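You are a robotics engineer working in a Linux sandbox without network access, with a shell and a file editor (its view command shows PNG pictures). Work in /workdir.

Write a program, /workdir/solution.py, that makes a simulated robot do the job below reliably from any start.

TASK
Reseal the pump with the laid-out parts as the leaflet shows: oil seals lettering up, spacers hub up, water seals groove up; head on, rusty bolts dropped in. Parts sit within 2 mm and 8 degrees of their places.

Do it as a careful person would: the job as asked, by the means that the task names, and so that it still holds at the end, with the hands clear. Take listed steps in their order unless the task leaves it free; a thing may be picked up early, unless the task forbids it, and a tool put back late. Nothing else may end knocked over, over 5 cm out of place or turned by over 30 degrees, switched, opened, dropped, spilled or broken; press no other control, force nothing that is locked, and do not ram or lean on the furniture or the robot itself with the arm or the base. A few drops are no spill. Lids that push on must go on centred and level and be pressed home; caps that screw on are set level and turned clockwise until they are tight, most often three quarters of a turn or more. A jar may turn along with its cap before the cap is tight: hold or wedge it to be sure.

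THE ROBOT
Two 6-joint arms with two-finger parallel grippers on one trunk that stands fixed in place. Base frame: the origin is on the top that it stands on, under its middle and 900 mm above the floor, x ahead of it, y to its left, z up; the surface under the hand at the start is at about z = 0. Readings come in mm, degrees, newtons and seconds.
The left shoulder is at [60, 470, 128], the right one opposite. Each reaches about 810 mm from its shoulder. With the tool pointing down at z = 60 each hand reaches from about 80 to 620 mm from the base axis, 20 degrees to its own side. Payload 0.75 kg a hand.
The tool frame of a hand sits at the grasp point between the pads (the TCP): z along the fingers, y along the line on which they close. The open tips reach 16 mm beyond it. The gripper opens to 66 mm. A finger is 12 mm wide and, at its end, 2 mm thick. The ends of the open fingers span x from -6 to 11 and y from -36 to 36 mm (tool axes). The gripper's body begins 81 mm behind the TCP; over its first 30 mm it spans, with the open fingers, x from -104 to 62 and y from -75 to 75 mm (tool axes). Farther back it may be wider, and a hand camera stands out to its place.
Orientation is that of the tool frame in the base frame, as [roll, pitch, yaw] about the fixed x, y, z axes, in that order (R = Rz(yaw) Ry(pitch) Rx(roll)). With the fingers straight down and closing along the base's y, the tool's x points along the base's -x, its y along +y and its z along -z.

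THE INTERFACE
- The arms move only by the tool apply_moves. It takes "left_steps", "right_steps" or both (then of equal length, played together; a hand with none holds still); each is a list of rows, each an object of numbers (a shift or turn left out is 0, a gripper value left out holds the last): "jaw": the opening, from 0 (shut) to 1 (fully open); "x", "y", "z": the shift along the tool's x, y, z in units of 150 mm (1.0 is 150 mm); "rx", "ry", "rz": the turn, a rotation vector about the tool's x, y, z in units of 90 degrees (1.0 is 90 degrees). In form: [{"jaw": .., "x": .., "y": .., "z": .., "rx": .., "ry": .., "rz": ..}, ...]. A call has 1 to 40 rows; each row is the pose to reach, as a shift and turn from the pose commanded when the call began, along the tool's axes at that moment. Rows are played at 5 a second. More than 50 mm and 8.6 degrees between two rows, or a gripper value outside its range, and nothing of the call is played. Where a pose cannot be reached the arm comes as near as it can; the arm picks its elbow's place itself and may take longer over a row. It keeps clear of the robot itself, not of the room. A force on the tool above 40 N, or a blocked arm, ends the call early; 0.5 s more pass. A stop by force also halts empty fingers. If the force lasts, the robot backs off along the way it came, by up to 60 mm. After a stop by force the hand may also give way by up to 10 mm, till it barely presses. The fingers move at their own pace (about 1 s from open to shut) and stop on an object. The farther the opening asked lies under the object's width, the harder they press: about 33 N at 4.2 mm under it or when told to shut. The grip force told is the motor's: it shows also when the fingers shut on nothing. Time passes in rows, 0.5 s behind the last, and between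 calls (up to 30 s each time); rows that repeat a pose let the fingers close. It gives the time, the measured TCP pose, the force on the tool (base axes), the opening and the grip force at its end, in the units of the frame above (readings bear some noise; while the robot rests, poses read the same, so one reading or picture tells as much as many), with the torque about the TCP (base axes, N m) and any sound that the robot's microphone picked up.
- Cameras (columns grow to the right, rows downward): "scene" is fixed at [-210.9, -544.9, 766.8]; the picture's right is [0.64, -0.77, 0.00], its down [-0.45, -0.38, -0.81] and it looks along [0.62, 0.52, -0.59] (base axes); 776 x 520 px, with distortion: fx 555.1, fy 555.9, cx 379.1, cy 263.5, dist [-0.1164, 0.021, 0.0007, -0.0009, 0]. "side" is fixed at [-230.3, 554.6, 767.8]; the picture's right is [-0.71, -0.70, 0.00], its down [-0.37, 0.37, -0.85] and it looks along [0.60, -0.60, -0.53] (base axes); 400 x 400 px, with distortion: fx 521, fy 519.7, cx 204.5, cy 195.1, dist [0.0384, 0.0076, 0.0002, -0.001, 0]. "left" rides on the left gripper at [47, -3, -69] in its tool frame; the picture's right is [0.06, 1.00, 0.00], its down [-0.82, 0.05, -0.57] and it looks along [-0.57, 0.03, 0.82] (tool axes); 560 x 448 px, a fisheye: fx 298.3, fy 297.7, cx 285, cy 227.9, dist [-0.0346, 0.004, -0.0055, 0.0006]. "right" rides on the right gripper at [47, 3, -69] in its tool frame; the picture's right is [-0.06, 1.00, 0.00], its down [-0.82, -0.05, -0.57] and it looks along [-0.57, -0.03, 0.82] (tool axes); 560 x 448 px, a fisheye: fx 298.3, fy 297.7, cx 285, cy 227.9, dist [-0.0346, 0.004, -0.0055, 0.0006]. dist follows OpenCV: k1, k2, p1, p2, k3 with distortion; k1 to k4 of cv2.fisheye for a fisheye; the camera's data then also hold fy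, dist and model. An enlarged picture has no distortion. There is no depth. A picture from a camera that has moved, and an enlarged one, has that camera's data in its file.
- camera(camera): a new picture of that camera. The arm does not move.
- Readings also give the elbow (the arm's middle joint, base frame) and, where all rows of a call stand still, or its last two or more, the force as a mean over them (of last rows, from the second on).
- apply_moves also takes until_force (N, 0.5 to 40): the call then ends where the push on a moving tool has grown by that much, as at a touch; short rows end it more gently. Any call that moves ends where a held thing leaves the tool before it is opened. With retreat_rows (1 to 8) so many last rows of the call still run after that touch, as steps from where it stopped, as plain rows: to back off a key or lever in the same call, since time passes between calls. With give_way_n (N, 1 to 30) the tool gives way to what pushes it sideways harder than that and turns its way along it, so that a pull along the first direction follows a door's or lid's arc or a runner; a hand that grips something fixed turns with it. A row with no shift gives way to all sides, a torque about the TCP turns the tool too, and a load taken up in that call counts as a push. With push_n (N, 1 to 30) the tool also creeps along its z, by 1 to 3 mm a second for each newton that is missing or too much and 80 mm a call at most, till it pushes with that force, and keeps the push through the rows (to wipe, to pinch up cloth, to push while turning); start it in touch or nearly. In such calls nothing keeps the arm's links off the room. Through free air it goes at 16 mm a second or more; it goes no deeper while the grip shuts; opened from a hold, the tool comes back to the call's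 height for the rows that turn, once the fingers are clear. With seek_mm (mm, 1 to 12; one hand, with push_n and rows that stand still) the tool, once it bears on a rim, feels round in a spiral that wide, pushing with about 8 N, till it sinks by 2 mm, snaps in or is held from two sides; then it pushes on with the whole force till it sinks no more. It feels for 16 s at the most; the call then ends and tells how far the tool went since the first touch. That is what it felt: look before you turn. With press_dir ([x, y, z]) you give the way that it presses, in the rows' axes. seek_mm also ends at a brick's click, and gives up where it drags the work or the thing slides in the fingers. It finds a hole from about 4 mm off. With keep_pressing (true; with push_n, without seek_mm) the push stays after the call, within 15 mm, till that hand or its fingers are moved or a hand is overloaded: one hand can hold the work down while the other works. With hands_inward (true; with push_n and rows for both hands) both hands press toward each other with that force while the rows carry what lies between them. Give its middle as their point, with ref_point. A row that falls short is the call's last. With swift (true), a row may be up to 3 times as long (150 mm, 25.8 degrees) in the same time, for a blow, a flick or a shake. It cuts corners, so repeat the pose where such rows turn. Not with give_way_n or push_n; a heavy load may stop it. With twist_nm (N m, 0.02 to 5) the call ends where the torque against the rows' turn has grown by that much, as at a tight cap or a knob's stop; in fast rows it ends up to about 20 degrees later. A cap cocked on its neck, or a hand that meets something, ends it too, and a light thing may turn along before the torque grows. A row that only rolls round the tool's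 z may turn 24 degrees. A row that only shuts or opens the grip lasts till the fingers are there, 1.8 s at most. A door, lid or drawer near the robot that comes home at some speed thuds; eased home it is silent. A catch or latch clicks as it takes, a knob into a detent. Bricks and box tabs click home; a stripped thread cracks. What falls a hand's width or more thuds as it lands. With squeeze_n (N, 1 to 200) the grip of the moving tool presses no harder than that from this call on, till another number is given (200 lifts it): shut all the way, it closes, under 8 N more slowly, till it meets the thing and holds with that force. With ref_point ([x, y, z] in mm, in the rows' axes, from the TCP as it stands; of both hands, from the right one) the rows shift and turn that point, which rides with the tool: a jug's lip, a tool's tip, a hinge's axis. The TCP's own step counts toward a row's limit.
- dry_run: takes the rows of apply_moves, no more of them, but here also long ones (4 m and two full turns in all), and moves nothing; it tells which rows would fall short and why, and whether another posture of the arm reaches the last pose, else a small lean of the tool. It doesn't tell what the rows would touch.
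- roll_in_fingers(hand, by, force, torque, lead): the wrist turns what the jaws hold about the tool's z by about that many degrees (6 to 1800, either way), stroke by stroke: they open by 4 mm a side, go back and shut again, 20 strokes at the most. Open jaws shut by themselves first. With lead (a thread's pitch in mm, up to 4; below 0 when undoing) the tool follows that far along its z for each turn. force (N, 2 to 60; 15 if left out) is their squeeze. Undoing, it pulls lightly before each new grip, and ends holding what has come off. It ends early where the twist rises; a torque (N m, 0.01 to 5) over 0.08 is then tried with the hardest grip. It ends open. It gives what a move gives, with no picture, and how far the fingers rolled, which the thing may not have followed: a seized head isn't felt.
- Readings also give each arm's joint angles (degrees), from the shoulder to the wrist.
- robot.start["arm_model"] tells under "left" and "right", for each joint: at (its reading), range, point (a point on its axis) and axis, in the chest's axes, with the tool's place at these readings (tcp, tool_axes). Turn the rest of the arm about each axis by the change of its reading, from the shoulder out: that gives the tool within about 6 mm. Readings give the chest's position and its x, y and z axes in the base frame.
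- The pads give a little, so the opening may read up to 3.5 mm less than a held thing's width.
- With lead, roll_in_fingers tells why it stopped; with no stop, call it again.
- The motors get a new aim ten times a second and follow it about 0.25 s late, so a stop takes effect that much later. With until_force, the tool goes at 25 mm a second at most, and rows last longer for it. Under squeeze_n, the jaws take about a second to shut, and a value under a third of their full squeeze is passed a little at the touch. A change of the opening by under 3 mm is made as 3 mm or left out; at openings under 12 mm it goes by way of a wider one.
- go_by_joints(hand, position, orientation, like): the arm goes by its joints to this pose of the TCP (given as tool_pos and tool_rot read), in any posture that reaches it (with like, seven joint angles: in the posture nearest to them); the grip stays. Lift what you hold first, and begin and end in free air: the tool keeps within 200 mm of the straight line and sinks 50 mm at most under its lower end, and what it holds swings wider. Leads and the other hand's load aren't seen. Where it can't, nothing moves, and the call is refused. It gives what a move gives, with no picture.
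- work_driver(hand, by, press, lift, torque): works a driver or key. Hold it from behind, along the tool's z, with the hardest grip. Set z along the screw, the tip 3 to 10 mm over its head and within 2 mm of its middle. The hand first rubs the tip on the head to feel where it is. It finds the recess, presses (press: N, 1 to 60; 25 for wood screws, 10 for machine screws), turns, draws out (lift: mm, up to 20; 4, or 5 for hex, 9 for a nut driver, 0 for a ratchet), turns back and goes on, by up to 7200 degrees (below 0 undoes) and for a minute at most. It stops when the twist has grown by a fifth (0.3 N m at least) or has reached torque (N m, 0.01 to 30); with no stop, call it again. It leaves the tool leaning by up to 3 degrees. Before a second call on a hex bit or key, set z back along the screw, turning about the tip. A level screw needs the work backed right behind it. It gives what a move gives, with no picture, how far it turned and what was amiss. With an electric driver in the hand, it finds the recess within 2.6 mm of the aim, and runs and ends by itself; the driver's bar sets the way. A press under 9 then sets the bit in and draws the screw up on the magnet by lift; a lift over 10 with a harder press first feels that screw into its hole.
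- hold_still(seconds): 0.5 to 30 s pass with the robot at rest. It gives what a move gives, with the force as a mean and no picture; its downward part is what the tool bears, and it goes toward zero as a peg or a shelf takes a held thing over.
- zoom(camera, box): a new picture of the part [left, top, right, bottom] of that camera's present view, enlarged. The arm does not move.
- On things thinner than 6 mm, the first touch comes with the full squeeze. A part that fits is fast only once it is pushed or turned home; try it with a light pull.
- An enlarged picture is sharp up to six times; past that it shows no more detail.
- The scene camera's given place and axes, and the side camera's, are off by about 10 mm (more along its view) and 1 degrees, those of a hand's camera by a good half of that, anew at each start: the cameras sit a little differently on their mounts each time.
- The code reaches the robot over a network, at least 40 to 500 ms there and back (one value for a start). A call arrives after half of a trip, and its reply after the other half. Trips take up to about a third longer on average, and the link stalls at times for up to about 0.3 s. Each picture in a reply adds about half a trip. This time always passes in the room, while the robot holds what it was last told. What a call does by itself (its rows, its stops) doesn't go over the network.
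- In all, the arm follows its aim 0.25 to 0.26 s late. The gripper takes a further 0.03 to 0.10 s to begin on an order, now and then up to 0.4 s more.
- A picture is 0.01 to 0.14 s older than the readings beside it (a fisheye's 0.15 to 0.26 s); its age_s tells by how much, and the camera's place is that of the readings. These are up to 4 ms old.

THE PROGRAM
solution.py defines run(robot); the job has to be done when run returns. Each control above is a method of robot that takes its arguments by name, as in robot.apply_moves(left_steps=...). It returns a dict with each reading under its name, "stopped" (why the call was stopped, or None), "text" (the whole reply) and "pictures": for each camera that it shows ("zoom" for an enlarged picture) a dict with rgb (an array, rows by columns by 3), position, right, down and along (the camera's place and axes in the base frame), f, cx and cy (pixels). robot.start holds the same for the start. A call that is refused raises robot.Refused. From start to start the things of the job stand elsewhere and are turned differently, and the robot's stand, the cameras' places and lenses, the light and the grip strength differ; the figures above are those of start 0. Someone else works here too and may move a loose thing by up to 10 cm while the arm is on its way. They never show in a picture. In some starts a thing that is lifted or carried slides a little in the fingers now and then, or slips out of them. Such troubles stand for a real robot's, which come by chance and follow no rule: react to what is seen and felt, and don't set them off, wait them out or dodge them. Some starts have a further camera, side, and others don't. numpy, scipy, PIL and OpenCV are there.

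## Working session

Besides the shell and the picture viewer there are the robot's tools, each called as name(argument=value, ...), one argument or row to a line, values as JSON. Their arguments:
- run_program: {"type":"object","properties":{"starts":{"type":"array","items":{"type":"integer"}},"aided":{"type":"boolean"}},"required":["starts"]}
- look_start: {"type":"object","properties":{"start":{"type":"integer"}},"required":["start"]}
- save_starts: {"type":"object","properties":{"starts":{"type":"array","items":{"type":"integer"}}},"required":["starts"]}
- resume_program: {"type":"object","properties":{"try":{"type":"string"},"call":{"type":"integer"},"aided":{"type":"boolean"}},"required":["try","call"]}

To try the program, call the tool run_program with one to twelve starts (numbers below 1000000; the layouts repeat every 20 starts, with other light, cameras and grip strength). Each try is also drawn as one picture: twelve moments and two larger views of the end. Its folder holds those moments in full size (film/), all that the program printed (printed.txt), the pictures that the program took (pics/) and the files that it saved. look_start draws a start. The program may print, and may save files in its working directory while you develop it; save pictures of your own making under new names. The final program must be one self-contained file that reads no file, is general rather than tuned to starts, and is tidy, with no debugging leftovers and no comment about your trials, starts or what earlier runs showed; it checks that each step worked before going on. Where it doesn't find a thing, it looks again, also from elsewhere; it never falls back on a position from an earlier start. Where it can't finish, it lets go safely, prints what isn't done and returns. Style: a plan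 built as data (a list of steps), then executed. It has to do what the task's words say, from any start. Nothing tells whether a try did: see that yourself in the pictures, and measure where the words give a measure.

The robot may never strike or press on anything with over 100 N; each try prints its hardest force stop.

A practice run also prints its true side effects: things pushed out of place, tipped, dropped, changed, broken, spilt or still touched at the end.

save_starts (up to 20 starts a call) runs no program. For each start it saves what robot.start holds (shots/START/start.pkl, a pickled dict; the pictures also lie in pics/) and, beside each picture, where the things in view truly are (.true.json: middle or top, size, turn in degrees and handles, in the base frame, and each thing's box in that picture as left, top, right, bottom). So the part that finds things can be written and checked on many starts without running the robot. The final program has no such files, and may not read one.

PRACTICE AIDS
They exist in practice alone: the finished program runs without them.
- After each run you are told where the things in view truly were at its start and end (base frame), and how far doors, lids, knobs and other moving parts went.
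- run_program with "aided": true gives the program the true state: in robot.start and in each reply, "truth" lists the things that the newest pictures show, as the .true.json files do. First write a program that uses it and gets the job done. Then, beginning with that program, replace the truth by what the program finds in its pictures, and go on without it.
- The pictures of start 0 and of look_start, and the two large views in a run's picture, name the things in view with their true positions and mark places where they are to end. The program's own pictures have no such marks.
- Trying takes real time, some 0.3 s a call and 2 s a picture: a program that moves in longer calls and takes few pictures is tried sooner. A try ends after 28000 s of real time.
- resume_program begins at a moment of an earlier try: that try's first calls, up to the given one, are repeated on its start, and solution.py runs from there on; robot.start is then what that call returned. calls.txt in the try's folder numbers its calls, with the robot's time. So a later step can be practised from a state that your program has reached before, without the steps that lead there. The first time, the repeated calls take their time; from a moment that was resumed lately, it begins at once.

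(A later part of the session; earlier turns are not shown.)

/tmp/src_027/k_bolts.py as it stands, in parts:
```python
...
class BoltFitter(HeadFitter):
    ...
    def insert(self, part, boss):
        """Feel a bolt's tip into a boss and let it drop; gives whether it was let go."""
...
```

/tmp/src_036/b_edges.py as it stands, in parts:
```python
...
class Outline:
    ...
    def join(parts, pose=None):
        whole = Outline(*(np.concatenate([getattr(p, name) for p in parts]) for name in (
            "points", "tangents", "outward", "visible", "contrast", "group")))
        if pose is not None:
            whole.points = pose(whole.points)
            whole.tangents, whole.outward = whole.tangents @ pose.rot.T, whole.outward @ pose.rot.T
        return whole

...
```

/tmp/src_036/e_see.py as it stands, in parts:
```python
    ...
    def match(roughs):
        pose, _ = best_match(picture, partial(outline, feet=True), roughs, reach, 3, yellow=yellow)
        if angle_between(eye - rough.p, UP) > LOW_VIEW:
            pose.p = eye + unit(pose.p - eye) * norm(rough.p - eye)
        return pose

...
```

```bash
cd /workdir; echo == 56; sed -n '/STEP head/,$p' runs/036_start56/out.txt | grep -v -E "RESULT head|\] stock" | cut -c1-150 | head -70; grep -E "LOST|TURNED" runs/036_start56/out.txt | cut -c1-100
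```

```text
== 56
[447] === STEP head on the pump t 835 real 1358 cpu 61
[450] head [565.7  -33.65  -0.32] [ 1.2  -0.15  0.71] -99.47 0.96 13.52 [1.00 1.00 0.00 0.00 0.00 0.94 0.93]
[450] hop right 38 44 -90 [ 43.64  56.71  36.14 -14.05  64.96  55.14]
[453] round tower [ 0.81 -0.38  2.51]
[455] took head right 27.50 [ 0.38 -1.08  2.26] 22.40 856.20
[456] lifted 31.05 [ 43.5   56.81  30.28 -12.98  70.88  52.25] [-13.80 -12.60 -15.80] 25.20
[457] STOPPED stopped in row 4 (right hand): the force on the tool passed its limit at 40 N (the readings are from after the stop); the commanded pose
[459] lifted 17.81 [ 43.49  57.33  31.25 -12.23  71.07  52.11] [10.40 10.00 -12.70] 25.20
[460] lifted 42.21 [ 43.47  57.83  25.67 -11.56  75.52  50.6 ] [-16.20 -16.20 -11.90] 25.20
[463] swung [144.88  65.42  59.17] [ 87.58  56.59  24.8  -21.34 112.16 134.08] [-0.30 -23.90 -14.80] 25.20
[464] STOPPED stopped in row 3 (right hand): the force on the tool passed its limit at 40 N (the readings are from after the stop); the commanded pose
[466] set down 38.55 [ 87.79  57.22  27.72 -20.44 110.54 134.78] [1.10 8.00 -15.40] 25.20 878.50
[467] STOPPED stopped in row 3 (right hand): the force on the tool passed its limit at 40 N (the readings are from after the stop); the commanded pose
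[469] set down 29.58 [ 87.77  57.67  28.56 -19.65 110.29 134.8 ] [0.00 3.90 -11.10] 25.20 881.60
[470] STOPPED stopped in row 3 (right hand): the force on the tool passed its limit at 40 N (the readings are from after the stop); the commanded pose
[472] set down 17.53 [ 87.78  57.86  30.49 -18.8  109.22 135.02] [0.80 -3.00 -14.70] 25.20 884.50
[473] STOPPED stopped in row 5 (right hand): the force on the tool passed its limit at 40 N (the readings are from after the stop); the commanded pose
[475] set down 2.85 [ 87.76  58.09  32.87 -18.14 107.25 135.81] [0.20 36.90 -8.60] 25.20 887.60
[476] STOPPED stopped in row 1 (right hand): the force on the tool passed its limit at 40 N (the readings are from after the stop); the commanded pose
[482] head [135.63  57.34  -0.82] [ 2.52  2.07 -0.5 ] -147.75 0.98 48.00 [1.00 1.00 1.00 1.00 1.00 0.95 1.00]
[485] seat [-1.01 -0.09 -0.5 ] [-0.01  0.    0.02] 0.96 [0.79 1.00 1.00 1.00 1.00]
[487] head [134.93  58.01   0.61] [-0.7   0.67  1.43] -147.84 0.98 48.00 [1.00 1.00 1.00 1.00 1.00 0.95 0.99]
[490] round tower [-0.08 -1.06 -0.06]
[492] took head left 25.50 [-0.5  -0.61  0.09] 22.20 923.50
[493] STOPPED stopped in row 7 (left hand): the held thing left the tool; the commanded pose is now the measured one
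[501] head [385.38 205.99  82.76] [ 0.29 -8.14 -1.47] -0.13 0.50 11.60 [0.24 0.62 0.08 0.71 0.24 0.54 0.61]
[503] head [382.62 209.99  84.14] [-2.46 -4.14 -0.09] 2.32 0.41 0.09 [0.54 0.00 0.31 0.12 0.46 0.42 0.51]
[507] round tower [ 0.32 -1.   -0.89]
[509] took head left 0.00 [ 1.11 -1.12 -1.11] 16.70 959.40
[512] LOST the head is not in the fingers
[554] spacers []
[556] head [133.29  54.4   -0.12] [ 0.79 -0.1   0.91] -149.41 0.98 40.05 [1.00 1.00 1.00 1.00 1.00 0.96 0.99]
[558] seat [-1.05 -0.04 -0.36] [-0.01  0.    0.02] 0.96 [0.79 1.00 1.00 1.00 1.00]
[560] head [133.01  54.82   0.32] [-0.27  0.41  0.43] -149.35 0.97 48.00 [1.00 1.00 1.00 1.00 1.00 0.93 0.99]
[564] round tower [ 0.74 -0.89 -0.91]
[566] took head left 25.50 [ 0.48 -0.25 -0.89] 21.70 1079.20
[567] STOPPED stopped in row 7 (left hand): the held thing left the tool; the commanded pose is now the measured one
[575] head [384.86 205.85  82.53] [-0.19 -8.32 -1.85] 0.82 0.47 17.51 [0.24 0.71 0.25 0.40 0.36 0.49 0.56]
[577] head [382.85 212.37  84.33] [-2.2  -1.81 -0.04] -179.11 0.45 7.31 [0.47 0.38 0.00 0.40 0.34 0.32 0.78]
[580] round tower [-0.04  0.86  0.41]
[582] took head left 0.00 [0.27 1.16 0.16] 15.70 1114.40
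[585] LOST the head is not in the fingers
[627] spacers []
[629] head [133.55  50.79   0.23] [1.05 0.29 1.26] -150.98 0.97 48.00 [1.00 1.00 1.00 1.00 1.00 0.92 0.99]
[631] seat [-1.13 -0.03 -0.37] [-0.01  0.    0.01] 0.96 [0.79 1.00 1.00 1.00 1.00]
[633] head [133.17  50.66   0.36] [-0.38 -0.13  0.13] -151.05 0.98 48.00 [1.00 1.00 1.00 1.00 1.00 0.94 0.99]
[639] round tower [-0.4   0.52  1.05]
[641] took head left 25.50 [-0.26  0.09  1.03] 22.20 1237.10
[642] STOPPED stopped in row 7 (left hand): the held thing left the tool; the commanded pose is now the measured one
[651] head [386.47 206.21  84.41] [ 1.5  -7.98  0.04] 0.77 0.46 24.13 [0.17 0.41 0.31 0.79 0.50 0.48 0.48]
[653] head [382.85 212.3   84.41] [-2.11 -1.89  0.04] -179.08 0.46 1.34 [0.50 0.46 0.00 0.38 0.22 0.32 0.80]
[657] round tower [-0.06  0.47  0.49]
[659] took head left 0.00 [-0.04  0.71  0.28] 11.50 1274.00
[662] LOST the head is not in the fingers
[704] spacers []
[706] head [133.58  46.73   0.29] [1.08 0.23 1.32] -151.92 0.96 48.00 [1.00 1.00 1.00 1.00 1.00 0.89 0.99]
[708] seat [-0.99 -0.17 -0.24] [-0.01  0.    0.01] 0.96 [0.79 1.00 1.00 1.00 1.00]
[710] head [133.48  46.81   0.17] [-0.1   0.07 -0.12] -151.99 0.98 48.00 [1.00 1.00 1.00 1.00 1.00 0.96 0.97]
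[713] round tower [ 0.07 -0.26  0.63]
[715] took head left 25.50 [-0.63  0.04  0.44] 21.40 1393.90
[716] STOPPED stopped in row 7 (left hand): the held thing left the tool; the commanded pose is now the measured one
[725] head [386.47 205.96  83.26] [ 1.35 -8.09 -1.23] 0.72 0.45 18.30 [0.17 0.46 0.29 0.75 0.38 0.48 0.45]
[727] head [382.89 212.12  84.25] [-2.22 -1.93 -0.24] -179.09 0.47 1.82 [0.48 0.42 0.00 0.48 0.43 0.29 0.80]
[732] round tower [-0.05  1.29 -0.71]
[734] took head left 0.00 [-0.63  2.24 -0.81] 17.60 1432.10
[737] LOST the head is not in the fingers
[737] FAILED Lost('the head is not in the fingers')
[132] LOST no oil seal was found
[512] LOST the head is not in the fingers
[585] LOST the head is not in the fingers
[662] LOST the head is not in the fingers
[737] LOST the head is not in the fingers
```

```bash
cd /workdir; cat > /tmp/tab.py <<'E'
import sys,re,glob; sys.path.insert(0,'/workdir/dev')
import numpy as np
rows=[]
for f in sorted(glob.glob('/workdir/runs/0[23][0-9]_*/out.txt')):
    L=open(f).read().split('\n'); run=f.split('/')[-2]
    for i,l in enumerate(L):
        if 'STEP bolt' in l: break
        m=re.match(r'\[(\d+)\] took head (\w+) ([\d.]+) \[.*\] ([\d.]+) ([\d.]+)$',l)
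        if not m or float(m[3])<20: continue
        nxt=[]
        for k in L[i+1:]:
            if 'took head' in k or 'RESULT head' in k: break
            nxt.append(k)
        hop=any('lifted' in k for k in nxt); left=any('left the tool' in k for k in nxt)
        if hop:
            sd=[k for k in nxt if 'set down' in k]
            d='set down %s after %.0f s'%(sd[-1].split()[3],float(sd[-1].split()[-1])-float(m[5])) if sd else '-'
        else:
            h=[k for k in nxt if 'head in hand' in k]
            d=' '.join('%s@%.0f'%(re.search(r'hand \[(.*?)\]',k)[1].split()[2],float(k.split()[-1])-float(m[5])) for k in h[:5])
        rows.append((float(m[4]),run,m[1],m[2],'hop' if hop else 'carry',d,'LEFT' if left else ''))
for r in sorted(rows):
    if r[0]<27.5: print(*r)
print(len(rows))
E
python /tmp/tab.py
```

```text
19.7 033_start41 510 left carry -8.11@6 -3.17@12 -2.64@20 
19.8 033_start41 470 right hop set down 9.17 after 13 s 
20.0 036_start62 431 left carry -11.68@12 -1.39@19 -1.06@26 -2.86@34 
20.2 033_start41 490 left hop set down 8.94 after 21 s 
20.2 036_start62 410 left hop set down 5.39 after 20 s 
21.1 033_start34 353 left hop set down 6.82 after 19 s 
21.1 033_start36 403 right hop set down 0.39 after 22 s 
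21.1 036_start67 366 left hop set down 4.37 after 18 s 
21.2 036_start67 387 left carry -7.09@7 -2.59@12 -1.78@20 
21.4 033_start36 433 left carry -8.49@10 -2.25@16 -1.31@24 
21.4 036_start56 715 left carry  LEFT
21.7 036_start56 566 left carry  LEFT
22.0 033_start34 373 left carry -6.@7 1.4@12 -4.71@21 
22.0 033_start42 445 left carry -9.68@12 -1.53@18 -1.05@26 
22.1 033_start42 424 left hop set down 7.22 after 20 s 
22.2 036_start56 492 left carry  LEFT
22.2 036_start56 641 left carry  LEFT
22.4 036_start56 455 right hop set down 2.85 after 31 s 
23.3 036_start35 408 left carry -8.25@12 LEFT
23.9 036_start35 386 left hop set down 1.68 after 14 s 
24.9 033_start28 495 left hop set down 6.82 after 16 s 
24.9 033_start28 515 left carry -5.81@12 -2.27@17 0.2@23 -1.06@31 
24.9 033_start28 539 left carry -0.7@1 -1.87@9 
25.8 036_start61 400 right hop set down 1.90 after 12 s 
25.8 036_start61 437 left carry -3.09@7 -3.07@17 -1.3@25 
26.3 036_start61 418 left hop set down 1.04 after 21 s 
26.7 033_start23 478 left hop set down 5.11 after 15 s 
26.8 033_start23 498 left carry -4.81@12 -1.@18 -0.73@25 
26.8 033_start50 486 right hop set down 4.06 after 18 s 
27.0 033_start50 507 left carry -3.11@7 -3.77@17 -1.47@24 
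54
```

```bash
cd /workdir; ls runs | tail -20; ls runs/036* | head -40; wc -l dev/src/*
```

```text
035_start2
035_start3
035_start4
035_start5
035_start6
035_start7
035_start8
035_start9
036_start35
036_start48
036_start51
036_start56
036_start60
036_start61
036_start62
036_start63
036_start64
036_start65
036_start66
036_start67
runs/036_start35:
cal.pkl
calls.txt
ck_b.pkl
ck_h.pkl
ck_w.pkl
film
film.png
log.pkl
out.txt
pics
printed.txt
solution.py
src.py

runs/036_start48:
cal.pkl
calls.txt
ck_b.pkl
ck_h.pkl
ck_w.pkl
film
film.png
log.pkl
out.txt
pics
printed.txt
solution.py
src.py

runs/036_start51:
cal.pkl
calls.txt
ck_b.pkl
ck_h.pkl
ck_w.pkl
film
film.png
log.pkl
out.txt
   682 dev/src/a_core.py
   183 dev/src/b_edges.py
   160 dev/src/c_parts.py
   123 dev/src/d_map.py
   226 dev/src/e_see.py
   118 dev/src/f_bench.py
   199 dev/src/g_stock.py
   256 dev/src/h_handle.py
   176 dev/src/i_rings.py
   281 dev/src/j_head.py
   150 dev/src/k_bolts.py
    72 dev/src/z_plan.py
  2626 total
```

```bash
cd /workdir; cat dev/src/j_head.py
```

```text
# ---------------------------------------------------------------- fitting the head

HEAD_WEIGHT = 11.0
TOWER_GRIP, CARRYING_GRIP = 39.0, 37.5  # the levels at which the fingers take a tower
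TOWER_WIDTH = 26.0
# Where the head is aimed on the pump, try after try: mm aside, degrees of twist.
HEAD_SEARCH = [(0, 0), (0, 0), (0, 0), (1.6, 0), (-1.6, 0), (0, 1.3), (0, -1.3), (3, 0), (-3, 0)]
SHOULDER_TORQUE = 11.6  # N m with which the shoulder still lifts
PLATE = np.array([(x, y, 0) for x in np.linspace(-29, 29, 5) for y in np.linspace(-66, 66, 10)])


def tower_grasp(side, lean, askew=0.0, roll=0.0, level=TOWER_GRIP):
    """The tool's pose in the head's frame; the fingers close across the head's width."""
    return pose_at(level * UP, TIP - 5 * UP, rot_z(side) @ turn((roll, 0, 0)) @ attitude(askew, lean))


def closes_on_tower(grasp):
    """Whether the fingers stay clear of the outer towers when they hold the middle one."""
    points = grasp(finger_points(TOWER_WIDTH + 0.4))
    outer = radial(np.abs(points) - (0, 30, 0))
    return not ((outer < np.where(points[:, 2] < 47, 13, 11)) & (points[:, 2] < HEAD_HEIGHT + 2)).any()


def holds_tower(arm):
    return -3 < arm.jaw - TOWER_WIDTH < 7


def is_empty(arm):
    return arm.jaw < 10


def is_on_pump(part):
    return part.pose.p[2] > PUMP_HEIGHT / 2


def shoulder_torque(arm, pose):
    """What the arm's own weight and the head's ask of the shoulder."""
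    elbow, wrist, tool = arm.kin.frames(arm.kin.inverse(pose))
    weights = 20.6 * (elbow - arm.kin.shoulder) + 12.5 * (wrist - elbow) + 4.35 * (tool.p - wrist)
    out = rot_z(heading(wrist - arm.kin.shoulder))[:, 0]
    return (weights + 10.3 * (tool(TIP) - arm.kin.shoulder)) @ out / 1000


def swung(arm, pose, rise, waist, twist):
    """A tool's pose after the elbow has raised the wrist, the waist has turned and the hand has swung round the wrist."""
    elbow, wrist, _ = arm.kin.frames(arm.kin.inverse(pose))
    z = wrist[2] - elbow[2] + rise
    wrist = elbow + unit((wrist - elbow) * [1, 1, 0]) * math.sqrt(arm.kin.fore ** 2 - z ** 2) + z * UP
    wrist = arm.kin.shoulder + rot_z(waist) @ (wrist - arm.kin.shoulder)
    return pose_at(wrist, -arm.kin.hand * UP, rot_z(waist + twist) @ pose.rot)


class HeadFitter(RingFitter):
    """Brings the head within the shoulder's strength and sets it on the pump."""

    def find_head(self, part, arms=None):
        """Look at the head from above; gives whether its fifth boss was made out."""
        best = None
        for slant in (8, 30):
            arm = self.view(part.pose((HEAD_HEIGHT + 4) * UP), 150, arms, slant=slant)
            fit, lead = see_head(arm.zoom(part.pose(HOLES + BOSS_HEIGHT * UP), 26), part.pose, 16)
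            note("head", fit.pose.p, fit.pose.p - part.pose.p, heading(fit.pose.rot[:, 0]), fit.share, lead, [fit.share_of(k) for k in range(7)])
            if best is None or fit.share > best[0].share:
                best = fit, lead
            if fit.share > 0.6 and lead > 12:
                break
        if best[0].share < 0.42:
            raise Lost("the head is not where it stood")
        part.pose = best[0].pose
        return best[1] > 12

    def carrying_grasp(self, part):
        """A grasp in which the left arm can lift the head and set it on the pump; None if there is none."""
        arm, clearance, options = self.left, Clearance(self.bench, 42, part), []
        for side, lean in product((-90, 90), range(-20, 16, 5)):
            grasp = tower_grasp(side, lean, level=CARRYING_GRIP)
            poses = [part.pose @ grasp, self.pump @ grasp]
            poses += [poses[0].shifted((self.pump.p[2] + 50 - part.pose.p[2]) * UP), poses[1].shifted(40 * UP)]
            cost = sum(arm.strain(arm.joints(pose)) for pose in poses) / 2 + 0.3 * abs(lean + 5)
            if cost < math.inf and max(shoulder_torque(arm, pose) for pose in poses) < SHOULDER_TORQUE:
                options.append((cost, grasp))
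        best = cheapest(options, lambda option: 0.0 if is_on_pump(part) else clearance.cost(part.pose @ option[1]))

    def hops(self, part):
        """Arms, grasps, and turns of waist and hand that bring the head to a free spot nearer by, with their costs."""
        room, clearance, home = self.bench.room(part), Clearance(self.bench, 42, part), self.left.kin.shoulder
        turns = np.array(list(product(range(-60, 61, 4), range(-160, 161, 10))))
        by_waist, by_both = (np.array([rot_z(waist + k * twist).T for waist, twist in turns]) for k in (0, 1))
        options = []
        for side, lean, askew, roll in product((-90, 90), range(-54, -11, 7), (-7, 0, 7), (-8, 0, 8)):
            grasp = tower_grasp(side, lean, askew, roll)
            pose = part.pose @ grasp
            if not closes_on_tower(grasp) or clearance.cost(pose) > 0:
                continue
            for arm in self.arms:
                q = arm.joints(pose)
                if arm.margin(q) < 3 or q[ELBOW] < 36:
                    continue
                wrist = pose(-arm.kin.hand * UP)
                plate = (((wrist - arm.kin.shoulder) @ by_waist)[:, None] + (part.pose(PLATE) - wrist) @ by_both
                         + arm.kin.shoulder)
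                reach, gap = radial(plate.mean(1) - home), self.bench.under(room, plate).min(1)
                cost = (np.maximum(0, reach - 400) * 0.3 + np.maximum(0, 16 - gap) * 2 + np.abs(turns) @ (0.1, 0.04)
                        + 1.5 * max(0, 66 - q[ELBOW]) + 0.2 * abs(lean) + 0.5 * abs(askew) + 0.9 * abs(roll))
                nearer = reach < radial(part.pose.p - home) - 30
                options += [(cost[k], arm, grasp, *turns[k]) for k in np.flatnonzero(nearer & (gap > 7))]
        return sorted(options, key=lambda option: option[0])

    def plan_hop(self, part):
        """The arm, the grasp, the rise and the turns of the best hop whose way is clear."""
        clearance = Clearance(self.bench, 42, part)
        for _, arm, grasp, waist, twist in self.hops(part):
            start, load = part.pose @ grasp, grasp.inv()(PLATE)
            end = swung(arm, start, 0, waist, twist)
            if arm.margin(arm.joints(end)) < 6 or clearance.cost(end) > 0:
                continue
            for rise in (26, 38, 52):
                path = [swung(arm, start, rise, waist * t, twist * t) for t in np.linspace(0, 1, 24)]
                joints = np.array([q for q in map(arm.joints, path) if arm.margin(q) > 3])
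                if len(joints) < len(path) or np.abs(np.diff(joints, axis=0)).max() > 25:
                    break
                if clearance.passes(path, load):
                    return arm, grasp, rise, waist, twist
        raise Failed("there is no way to bring the head nearer")

    def close_on_tower(self, part, arm, grasp):
        goal = part.pose @ grasp
        self.go(arm, arm.true_pose(arm.above(goal, 32)), 44)
        arm.follow([(arm.above(goal, 8), 6, False)])
        arm.align(TIP, goal(TIP), 1.0, 4)
        arm.lower(TIP, goal(TIP)[2], urges=1)
        note("round tower", (goal.inv() @ arm.true_pose())(TIP) - TIP)
        wrist = arm.true_pose()(-arm.kin.hand * UP)
        arm.align(TIP, wrist + unit(goal(TIP) - wrist) * norm(arm.true_pose()(TIP) - wrist), 1.3, 3)
        arm.relax()
        arm.grip(0)
        part.hold = arm.true_pose().inv() @ part.pose
        note("took head", arm.hand, arm.jaw, (goal.inv() @ arm.true_pose())(TIP) - TIP, arm.reading[arm.hand + "_gripper_force"], arm.reading["time"])
        if not holds_tower(arm):
            self.let_go_of_head(part, arm)
            raise Lost("the head is not in the fingers")

    def take_head(self, part, arm, grasp):
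        self.close_on_tower(part, arm, grasp)
        arm.load = HEAD_WEIGHT

    def set_head_back(self, part, arm):
        """Set the head down where it was taken, if it is still in the fingers."""
        if not is_empty(arm):
            there = part.pose @ part.hold.inv()
            if radial(there.p - arm.true_pose().p) > 15:
                self.go(arm, there.shifted(45 * UP), load=part.hold(PLATE - 20 * UP), pace=18)
            arm.move(there.shifted(4 * UP), pace=3, rest=2)
        pose = part.pose
        self.let_go_of_head(part, arm)
        part.pose = pose

    def let_go_of_head(self, part, arm):
        arm.load = 0.0
        arm.relax()
        pose = arm.true_pose() @ part.hold
        part.pose, part.hold = Pose(pose.p, rot_z(heading(pose.rot[:, 0]))), None
        arm.grip(44)
        arm.rise(36)

    def hop(self, part):
        """Far out the shoulder cannot lift the head, but it can hold still while the other joints move it."""
        arm, grasp, rise, waist, twist = self.plan_hop(part)
        note("hop", arm.hand, rise, waist, twist, arm.joints(part.pose @ grasp))
        self.take_head(part, arm, grasp)
        start, level = arm.true_pose(), part.pose.p[2]

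        def height():
            return (arm.true_pose() @ part.hold).p[2] - level

        for _ in range(8):
            if not holds_tower(arm):
                break
            if height() < rise - 5:
                arm.move(swung(arm, arm.true_pose(), rise - height() + 1, 0, 0), pace=5, rest=2)
                note("lifted", height(), arm.q, arm.reading[arm.hand + "_ft_force"], arm.jaw)
                continue
            arm.relax()
            here = arm.true_pose()
            wrists = [pose(-arm.kin.hand * UP) - arm.kin.shoulder for pose in (start, here)]
            waist_left = waist - wrap(heading(wrists[1]) - heading(wrists[0]))
            twist_left = wrap(waist + twist - waist_left - turn_of(here.rot @ start.rot.T)[2])
            count = 3 + int(max(abs(waist_left + twist_left) / 3.5, abs(twist_left) / 3.5, abs(waist_left)))
            eased = (1 - np.cos(np.linspace(0, math.pi, count)[1:])) / 2
            stopped = arm.move(*[swung(arm, here, 0, waist_left * t, twist_left * t) for t in eased], rest=2)
            note("swung", (arm.true_pose() @ part.hold).p, arm.q, arm.reading[arm.hand + "_ft_force"], arm.jaw)
            if not stopped:
                break
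        if is_empty(arm):
            return self.set_head_back(part, arm)
        for _ in range(4):
            before = height()
            arm.rise(-before - 5, 4, rest=2)
            note("set down", height(), arm.q, arm.reading[arm.hand + "_ft_force"], arm.jaw, arm.reading["time"])
            if not 3 < height() < before - 3:
                break
        self.let_go_of_head(part, arm)
        part.pose.p[2] = level

    def sight_pump(self, grasp):
        """The pump as seen from the posture in which the head will be set on it, so that the arm's errors cancel."""
        self.go(self.left, (self.pump @ grasp).shifted(5 * UP), 50)
        fit = Fit([self.left.zoom(self.pump(HOLES), 12)], partial(pump_outline, plungers=()), self.pump,
                  (1, 1, 1, 0.1, 0.1, 0.3), reaches=(8, 6, 4, 3), least=0.03)
        note("seat", fit.pose.p - self.pump.p, turn_of(self.pump.rot.T @ fit.pose.rot), fit.share, [fit.share_of(k) for k in range(5)])
        return fit.pose if fit.share > 0.4 else self.pump

    def see_head_in_hand(self, part):
        """Measure how the head sits in the left hand; gives its pose."""
        arm = self.left
        picture = arm.zoom((arm.true_pose() @ part.hold)(HOLES + BOSS_HEIGHT * UP), 14)
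        fit = see_held_head(picture, part.hold)
        note("head in hand", (part.hold.inv() @ picture.tool.inv() @ fit.pose).p, turn_of((picture.tool @ part.hold).rot.T @ fit.pose.rot), fit.share, arm.jaw, arm.reading["time"])
        if fit.share > 0.4:
            part.hold = picture.tool.inv() @ fit.pose
        return arm.true_pose() @ part.hold

    def land_head(self, part, seat):
        """Lower the head over the rings; where it rests on the spacers' flanges, rub it about till it sinks.

        In a weak grip it creeps down all the while it hangs, so it is looked at before each move.
        """
        arm, taken, across = self.left, part.hold.p, rot_z(heading(seat.p - self.left.kin.shoulder))[:, 1]
        for aside, twist in HEAD_SEARCH:
            if is_empty(arm):
                return
            head = self.see_head_in_hand(part)
            point, height = part.hold.p, head.p[2] - seat.p[2]
            note("over pump", aside, twist, (head.p - seat.p) @ rot_z(heading(across) - 90), turn_of(seat.rot.T @ head.rot), arm.reading["left_ft_force"])
            if height < 2:
                return
            if height > 12.5:
                crept = max(0.0, norm(point - taken) - 2.5)
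                arm.follow([(arm.above(seat.shifted(5 * UP) @ part.hold.inv(), 20), 4, True)], rest=2)
                arm.align(point, seat(8 * UP), 0.8, 1 if crept > 2 else 4)
                note("aligned", (arm.true_pose()(point) - seat.p) @ rot_z(heading(across) - 90), arm.reading["time"])
                arm.lower(point, seat.p[2] + 3.5 + 0.6 * crept, rest=2)
            else:
                spin = twist + wrap(heading(seat.rot[:, 0]) - heading(head.rot[:, 0]))
                arm.rub(point, seat.p + aside * across + (height - 4.5) * UP, spin, 4)
            note("came to", (arm.true_pose()(point) - seat.p) @ rot_z(heading(across) - 90), arm.reading["time"])
            if arm.true_pose()(point)[2] < seat.p[2] + 5.8:
                arm.lower(point, seat.p[2] - 5, 2, rest=2)

    def set_head_on(self, part, seat):
        """Set the head that is in the fingers on the pump and let go of it."""
        arm = self.left
        if is_on_pump(part):
            arm.rise(2, 2, rest=2)
        else:
            self.go(arm, seat.shifted(42 * UP) @ part.hold.inv(), load=part.hold(PLATE - 8 * UP), pace=18)
        self.land_head(part, seat)
        dropped = is_empty(arm)
        self.let_go_of_head(part, arm)
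        if dropped:
            part.pose = seat.shifted(3 * UP)

    def fit_head(self, part, _):
        seat = self.pump
        for _ in range(8):
            known = self.find_head(part, [self.left] if is_on_pump(part) else None)
            off = self.pump.inv() @ part.pose
            note("RESULT head", off.p, turn_of(off.rot))
            if radial(off.p) < 3 and abs(off.p[2]) < 2 and abs(heading(off.rot[:, 0])) < 4:
                return
            grasp = self.carrying_grasp(part) if known or is_on_pump(part) else None
            if grasp is None:
                self.hop(part)
                continue
            if not is_on_pump(part):
                seat = self.sight_pump(grasp)
                self.find_head(part)
            self.take_head(part, self.left, grasp)
            self.set_head_on(part, seat)
        raise Failed("the head does not sit on the pump")
```

```bash
cd /workdir; grep -n "" runs/036_start62/out.txt | sed -n '/head/,$p' | cut -c1-230 | grep -n -i -E "head|hop|bolt|stop|X |trouble|seat|lifted|swung|came to|aligned|over pump" | head -90
```

```text
1:11:[61] stock [[head [548.5  -19.5   26.21]] [water seal [ 226.97 -193.      4.7 ]] [water seal [459.31  81.16   6.22]] [water seal [365.33  57.32   5.73]] [oil seal [ 329.47 -233.3     4.42]] [oil seal [ 224.49 -145.4     4.24]] 
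15:25:[100] seat [ 0.08 -0.07  0.52] [1.30 0.20 8.70]
30:40:[137] seat [ 0.25 -0.47 -1.32] [-2.40 2.00 6.70]
46:56:[176] seat [ 0.04 -0.49 -0.3 ] [2.10 -1.60 8.70]
60:70:[209] seat [ 0.22 -0.57 -0.35] [1.80 -2.70 9.40]
70:80:[229] seat [ 0.43 -0.54 -0.14] [-0.80 1.40 7.80]
85:95:[264] seat [ 0.48 -0.36 -0.31] [4.20 -3.20 12.20]
132:142:[403] === STEP head on the pump t 921 real 1390 cpu 51
133:143:[405] head [546.02 -21.26   3.25] [-2.48 -1.76  1.04] 59.20 0.69 24.00 [0.71 0.25 0.80 0.25 0.00 0.70 0.98]
134:144:[405] RESULT head [ 154.8  -230.67  -82.28] [-0.06  0.04 59.14]
135:145:[405] hop left 26 -32 140 [ 50.25  48.14  61.47 -31.79  28.59  40.42]
137:147:[410] took head left 26.50 [1.31 0.57 0.45] 20.20 936.30
138:148:[411] lifted 32.57 [ 50.17  48.27  55.41 -27.59  33.    35.29] [-16.90 20.60 -9.60] 25.50
139:149:[414] swung [179.57  79.32  41.52] [ 82.07  48.27  55.23 -21.83 123.12 156.18] [0.90 0.90 -14.50] 25.30
142:152:[421] head [178.41  76.91   2.02] [-1.44 -1.82 -1.24] 168.21 0.98 41.41 [1.00 1.00 1.00 1.00 1.00 0.99 0.94]
143:153:[421] RESULT head [-212.71 -132.12  -83.53] [ -0.07   0.03 168.16]
144:154:[423] seat [-0.64  0.1   0.04] [ 0.   -0.    0.02] 0.96 [0.82 1.00 1.00 1.00 1.00]
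145:155:[425] head [178.46  77.1    1.82] [ 0.06  0.2  -0.2 ] 168.23 0.98 37.91 [1.00 1.00 1.00 1.00 1.00 0.99 0.95]
147:157:[431] took head left 25.50 [1.09 0.54 0.78] 20.00 994.90
148:158:[434] head in hand [ -0.21   1.91 -11.68] [ 1.14 -0.11  1.55] 0.90 25.30 1007.20
149:159:[434] over pump 0 0 [-0.08  3.8  31.2 ] [ 1.32 -0.42  1.69] [0.20 -1.20 -5.30]
150:160:[436] aligned [ 0.02 -0.18 25.93] 1011.40
151:161:[437] came to [-0.01  0.92  9.71] 1014.00
152:162:[438] head in hand [-0.26  0.11 -1.39] [0.18 0.19 0.73] 0.88 25.30 1014.00
153:163:[438] over pump 0 0 [-0.86  1.03  8.28] [-0.21 -0.2   0.76] [-2.40 3.10 -7.70]
154:164:[439] came to [0.88 1.59 8.32] 1020.70
155:165:[440] head in hand [-1.33 -0.67 -1.06] [0.3  1.14 1.23] 0.88 25.30 1020.70
156:166:[440] over pump 0 0 [0.21 0.2  7.32] [-0.05  0.77  1.01] [0.30 -0.50 1.70]
157:167:[441] came to [-0.66 -1.84  2.8 ] 1027.10
158:168:[443] head in hand [ 1.45  0.91 -2.86] [-0.66 -0.83 -1.8 ] 0.76 18.00 1029.20
159:169:[443] over pump 1.60 0 [-0.46  0.12  0.04] [-0.35  0.64 -1.73] [-7.20 4.00 5.60]
160:170:[448] head [390.32 210.18  85.17] [ 0.16  1.08 -0.4 ] -1.94 0.96 45.64 [1.00 1.00 1.00 1.00 1.00 0.95 0.94]
161:171:[448] RESULT head [-0.65  0.97 -0.47] [-0.06 -0.03 -2.  ]
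163:173:[448] === STEP bolt in boss 1 t 1038 real 1642 cpu 53
164:174:[451] relocate bolt [229.94  -2.75   6.45] [ 0.72 -1.87 -0.76] 86.72 0.79 False
167:177:[465] relocate bolt [228.78   8.34   7.66] [-0.13 -1.22  0.46] 86.82 0.71 False
169:179:[476] hold bolt [ 3.35  0.41 12.88] [-0.15 -0.09 -0.47] 0.25 0.67 jaw 8.80
178:188:[488] RESULT bolt 0 standing
179:189:[488] === STEP bolt in boss 2 t 1136 real 1779 cpu 54
180:190:[490] relocate bolt [271.62  30.3    7.39] [-0.87  0.4   0.19] 87.28 0.68 False
182:192:[499] hold bolt [ 5.15  0.38 11.73] [-0.08 -0.12 -0.4 ] 0.49 0.71 jaw 9.00
191:201:[512] RESULT bolt 1 standing
192:202:[512] === STEP bolt in boss 3 t 1189 real 1867 cpu 55
193:203:[515] relocate bolt [222.04 -77.     6.92] [ 0.04  0.98 -0.29] 87.08 0.70 False
196:206:[529] relocate bolt [196.42 -30.7    7.27] [-0.82 -0.47  0.06] 87.28 0.68 False
198:208:[539] hold bolt [ 4.21  0.27 12.52] [ 0.1  -0.23 -0.16] 1.21 0.64 jaw 9.00
208:218:[550] RESULT bolt 2 standing
209:219:[550] === STEP bolt in boss 4 t 1282 real 2009 cpu 57
210:220:[552] relocate bolt [442.18  -9.67   8.97] [ 1.48 -1.18  1.76] 85.97 0.66 False
213:223:[568] relocate bolt [282.64   5.58   7.93] [-0.46  1.67  0.72] 87.23 0.72 False
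215:225:[577] hold bolt [ 3.88  0.54 13.09] [0.34 0.04 0.03] 1.29 0.57 jaw 8.80
225:235:[588] RESULT bolt 3 standing
226:236:[588] === STEP bolt in boss 5 t 1374 real 2158 cpu 58
227:237:[591] relocate bolt [420.86 -68.02   9.75] [-0.65  1.08  2.55] 87.14 0.78 False
230:240:[605] relocate bolt [395.11 -34.49   8.27] [ 0.89 -0.26  1.06] 86.92 0.70 False
232:242:[618] hold bolt [ 3.29  0.44 13.1 ] [-0.38 -0.06 -0.32] 2.38 0.74 jaw 9.00
241:251:[632] RESULT bolt 4 standing
243:253:[632] === STEP all bolts down t 1477 real 2309 cpu 60
247:257:[638] took head left 25.30 [0.61 0.15 0.77] 20.20 1490.50
252:262:[651] STOPPED stopped in row 15 (left hand): the force on the tool passed its limit at 40 N (the readings are from after the stop); the commanded pose is now the measured one
253:263:[654] STOPPED stopped in row 13 (left hand): the force on the tool passed its limit at 40 N (the readings are from after the stop); the commanded pose is now the measured one
254:264:[657] STOPPED stopped in row 8 (left hand): the force on the tool passed its limit at 40 N (the readings are from after the stop); the commanded pose is now the measured one
255:265:[659] FAILED Failed('the left arm was stopped on its way')
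256:266:[660] STOPPED stopped in row 4 (left hand): the force on the tool passed its limit at 40 N (the readings are from after the stop); the commanded pose is now the measured one
```

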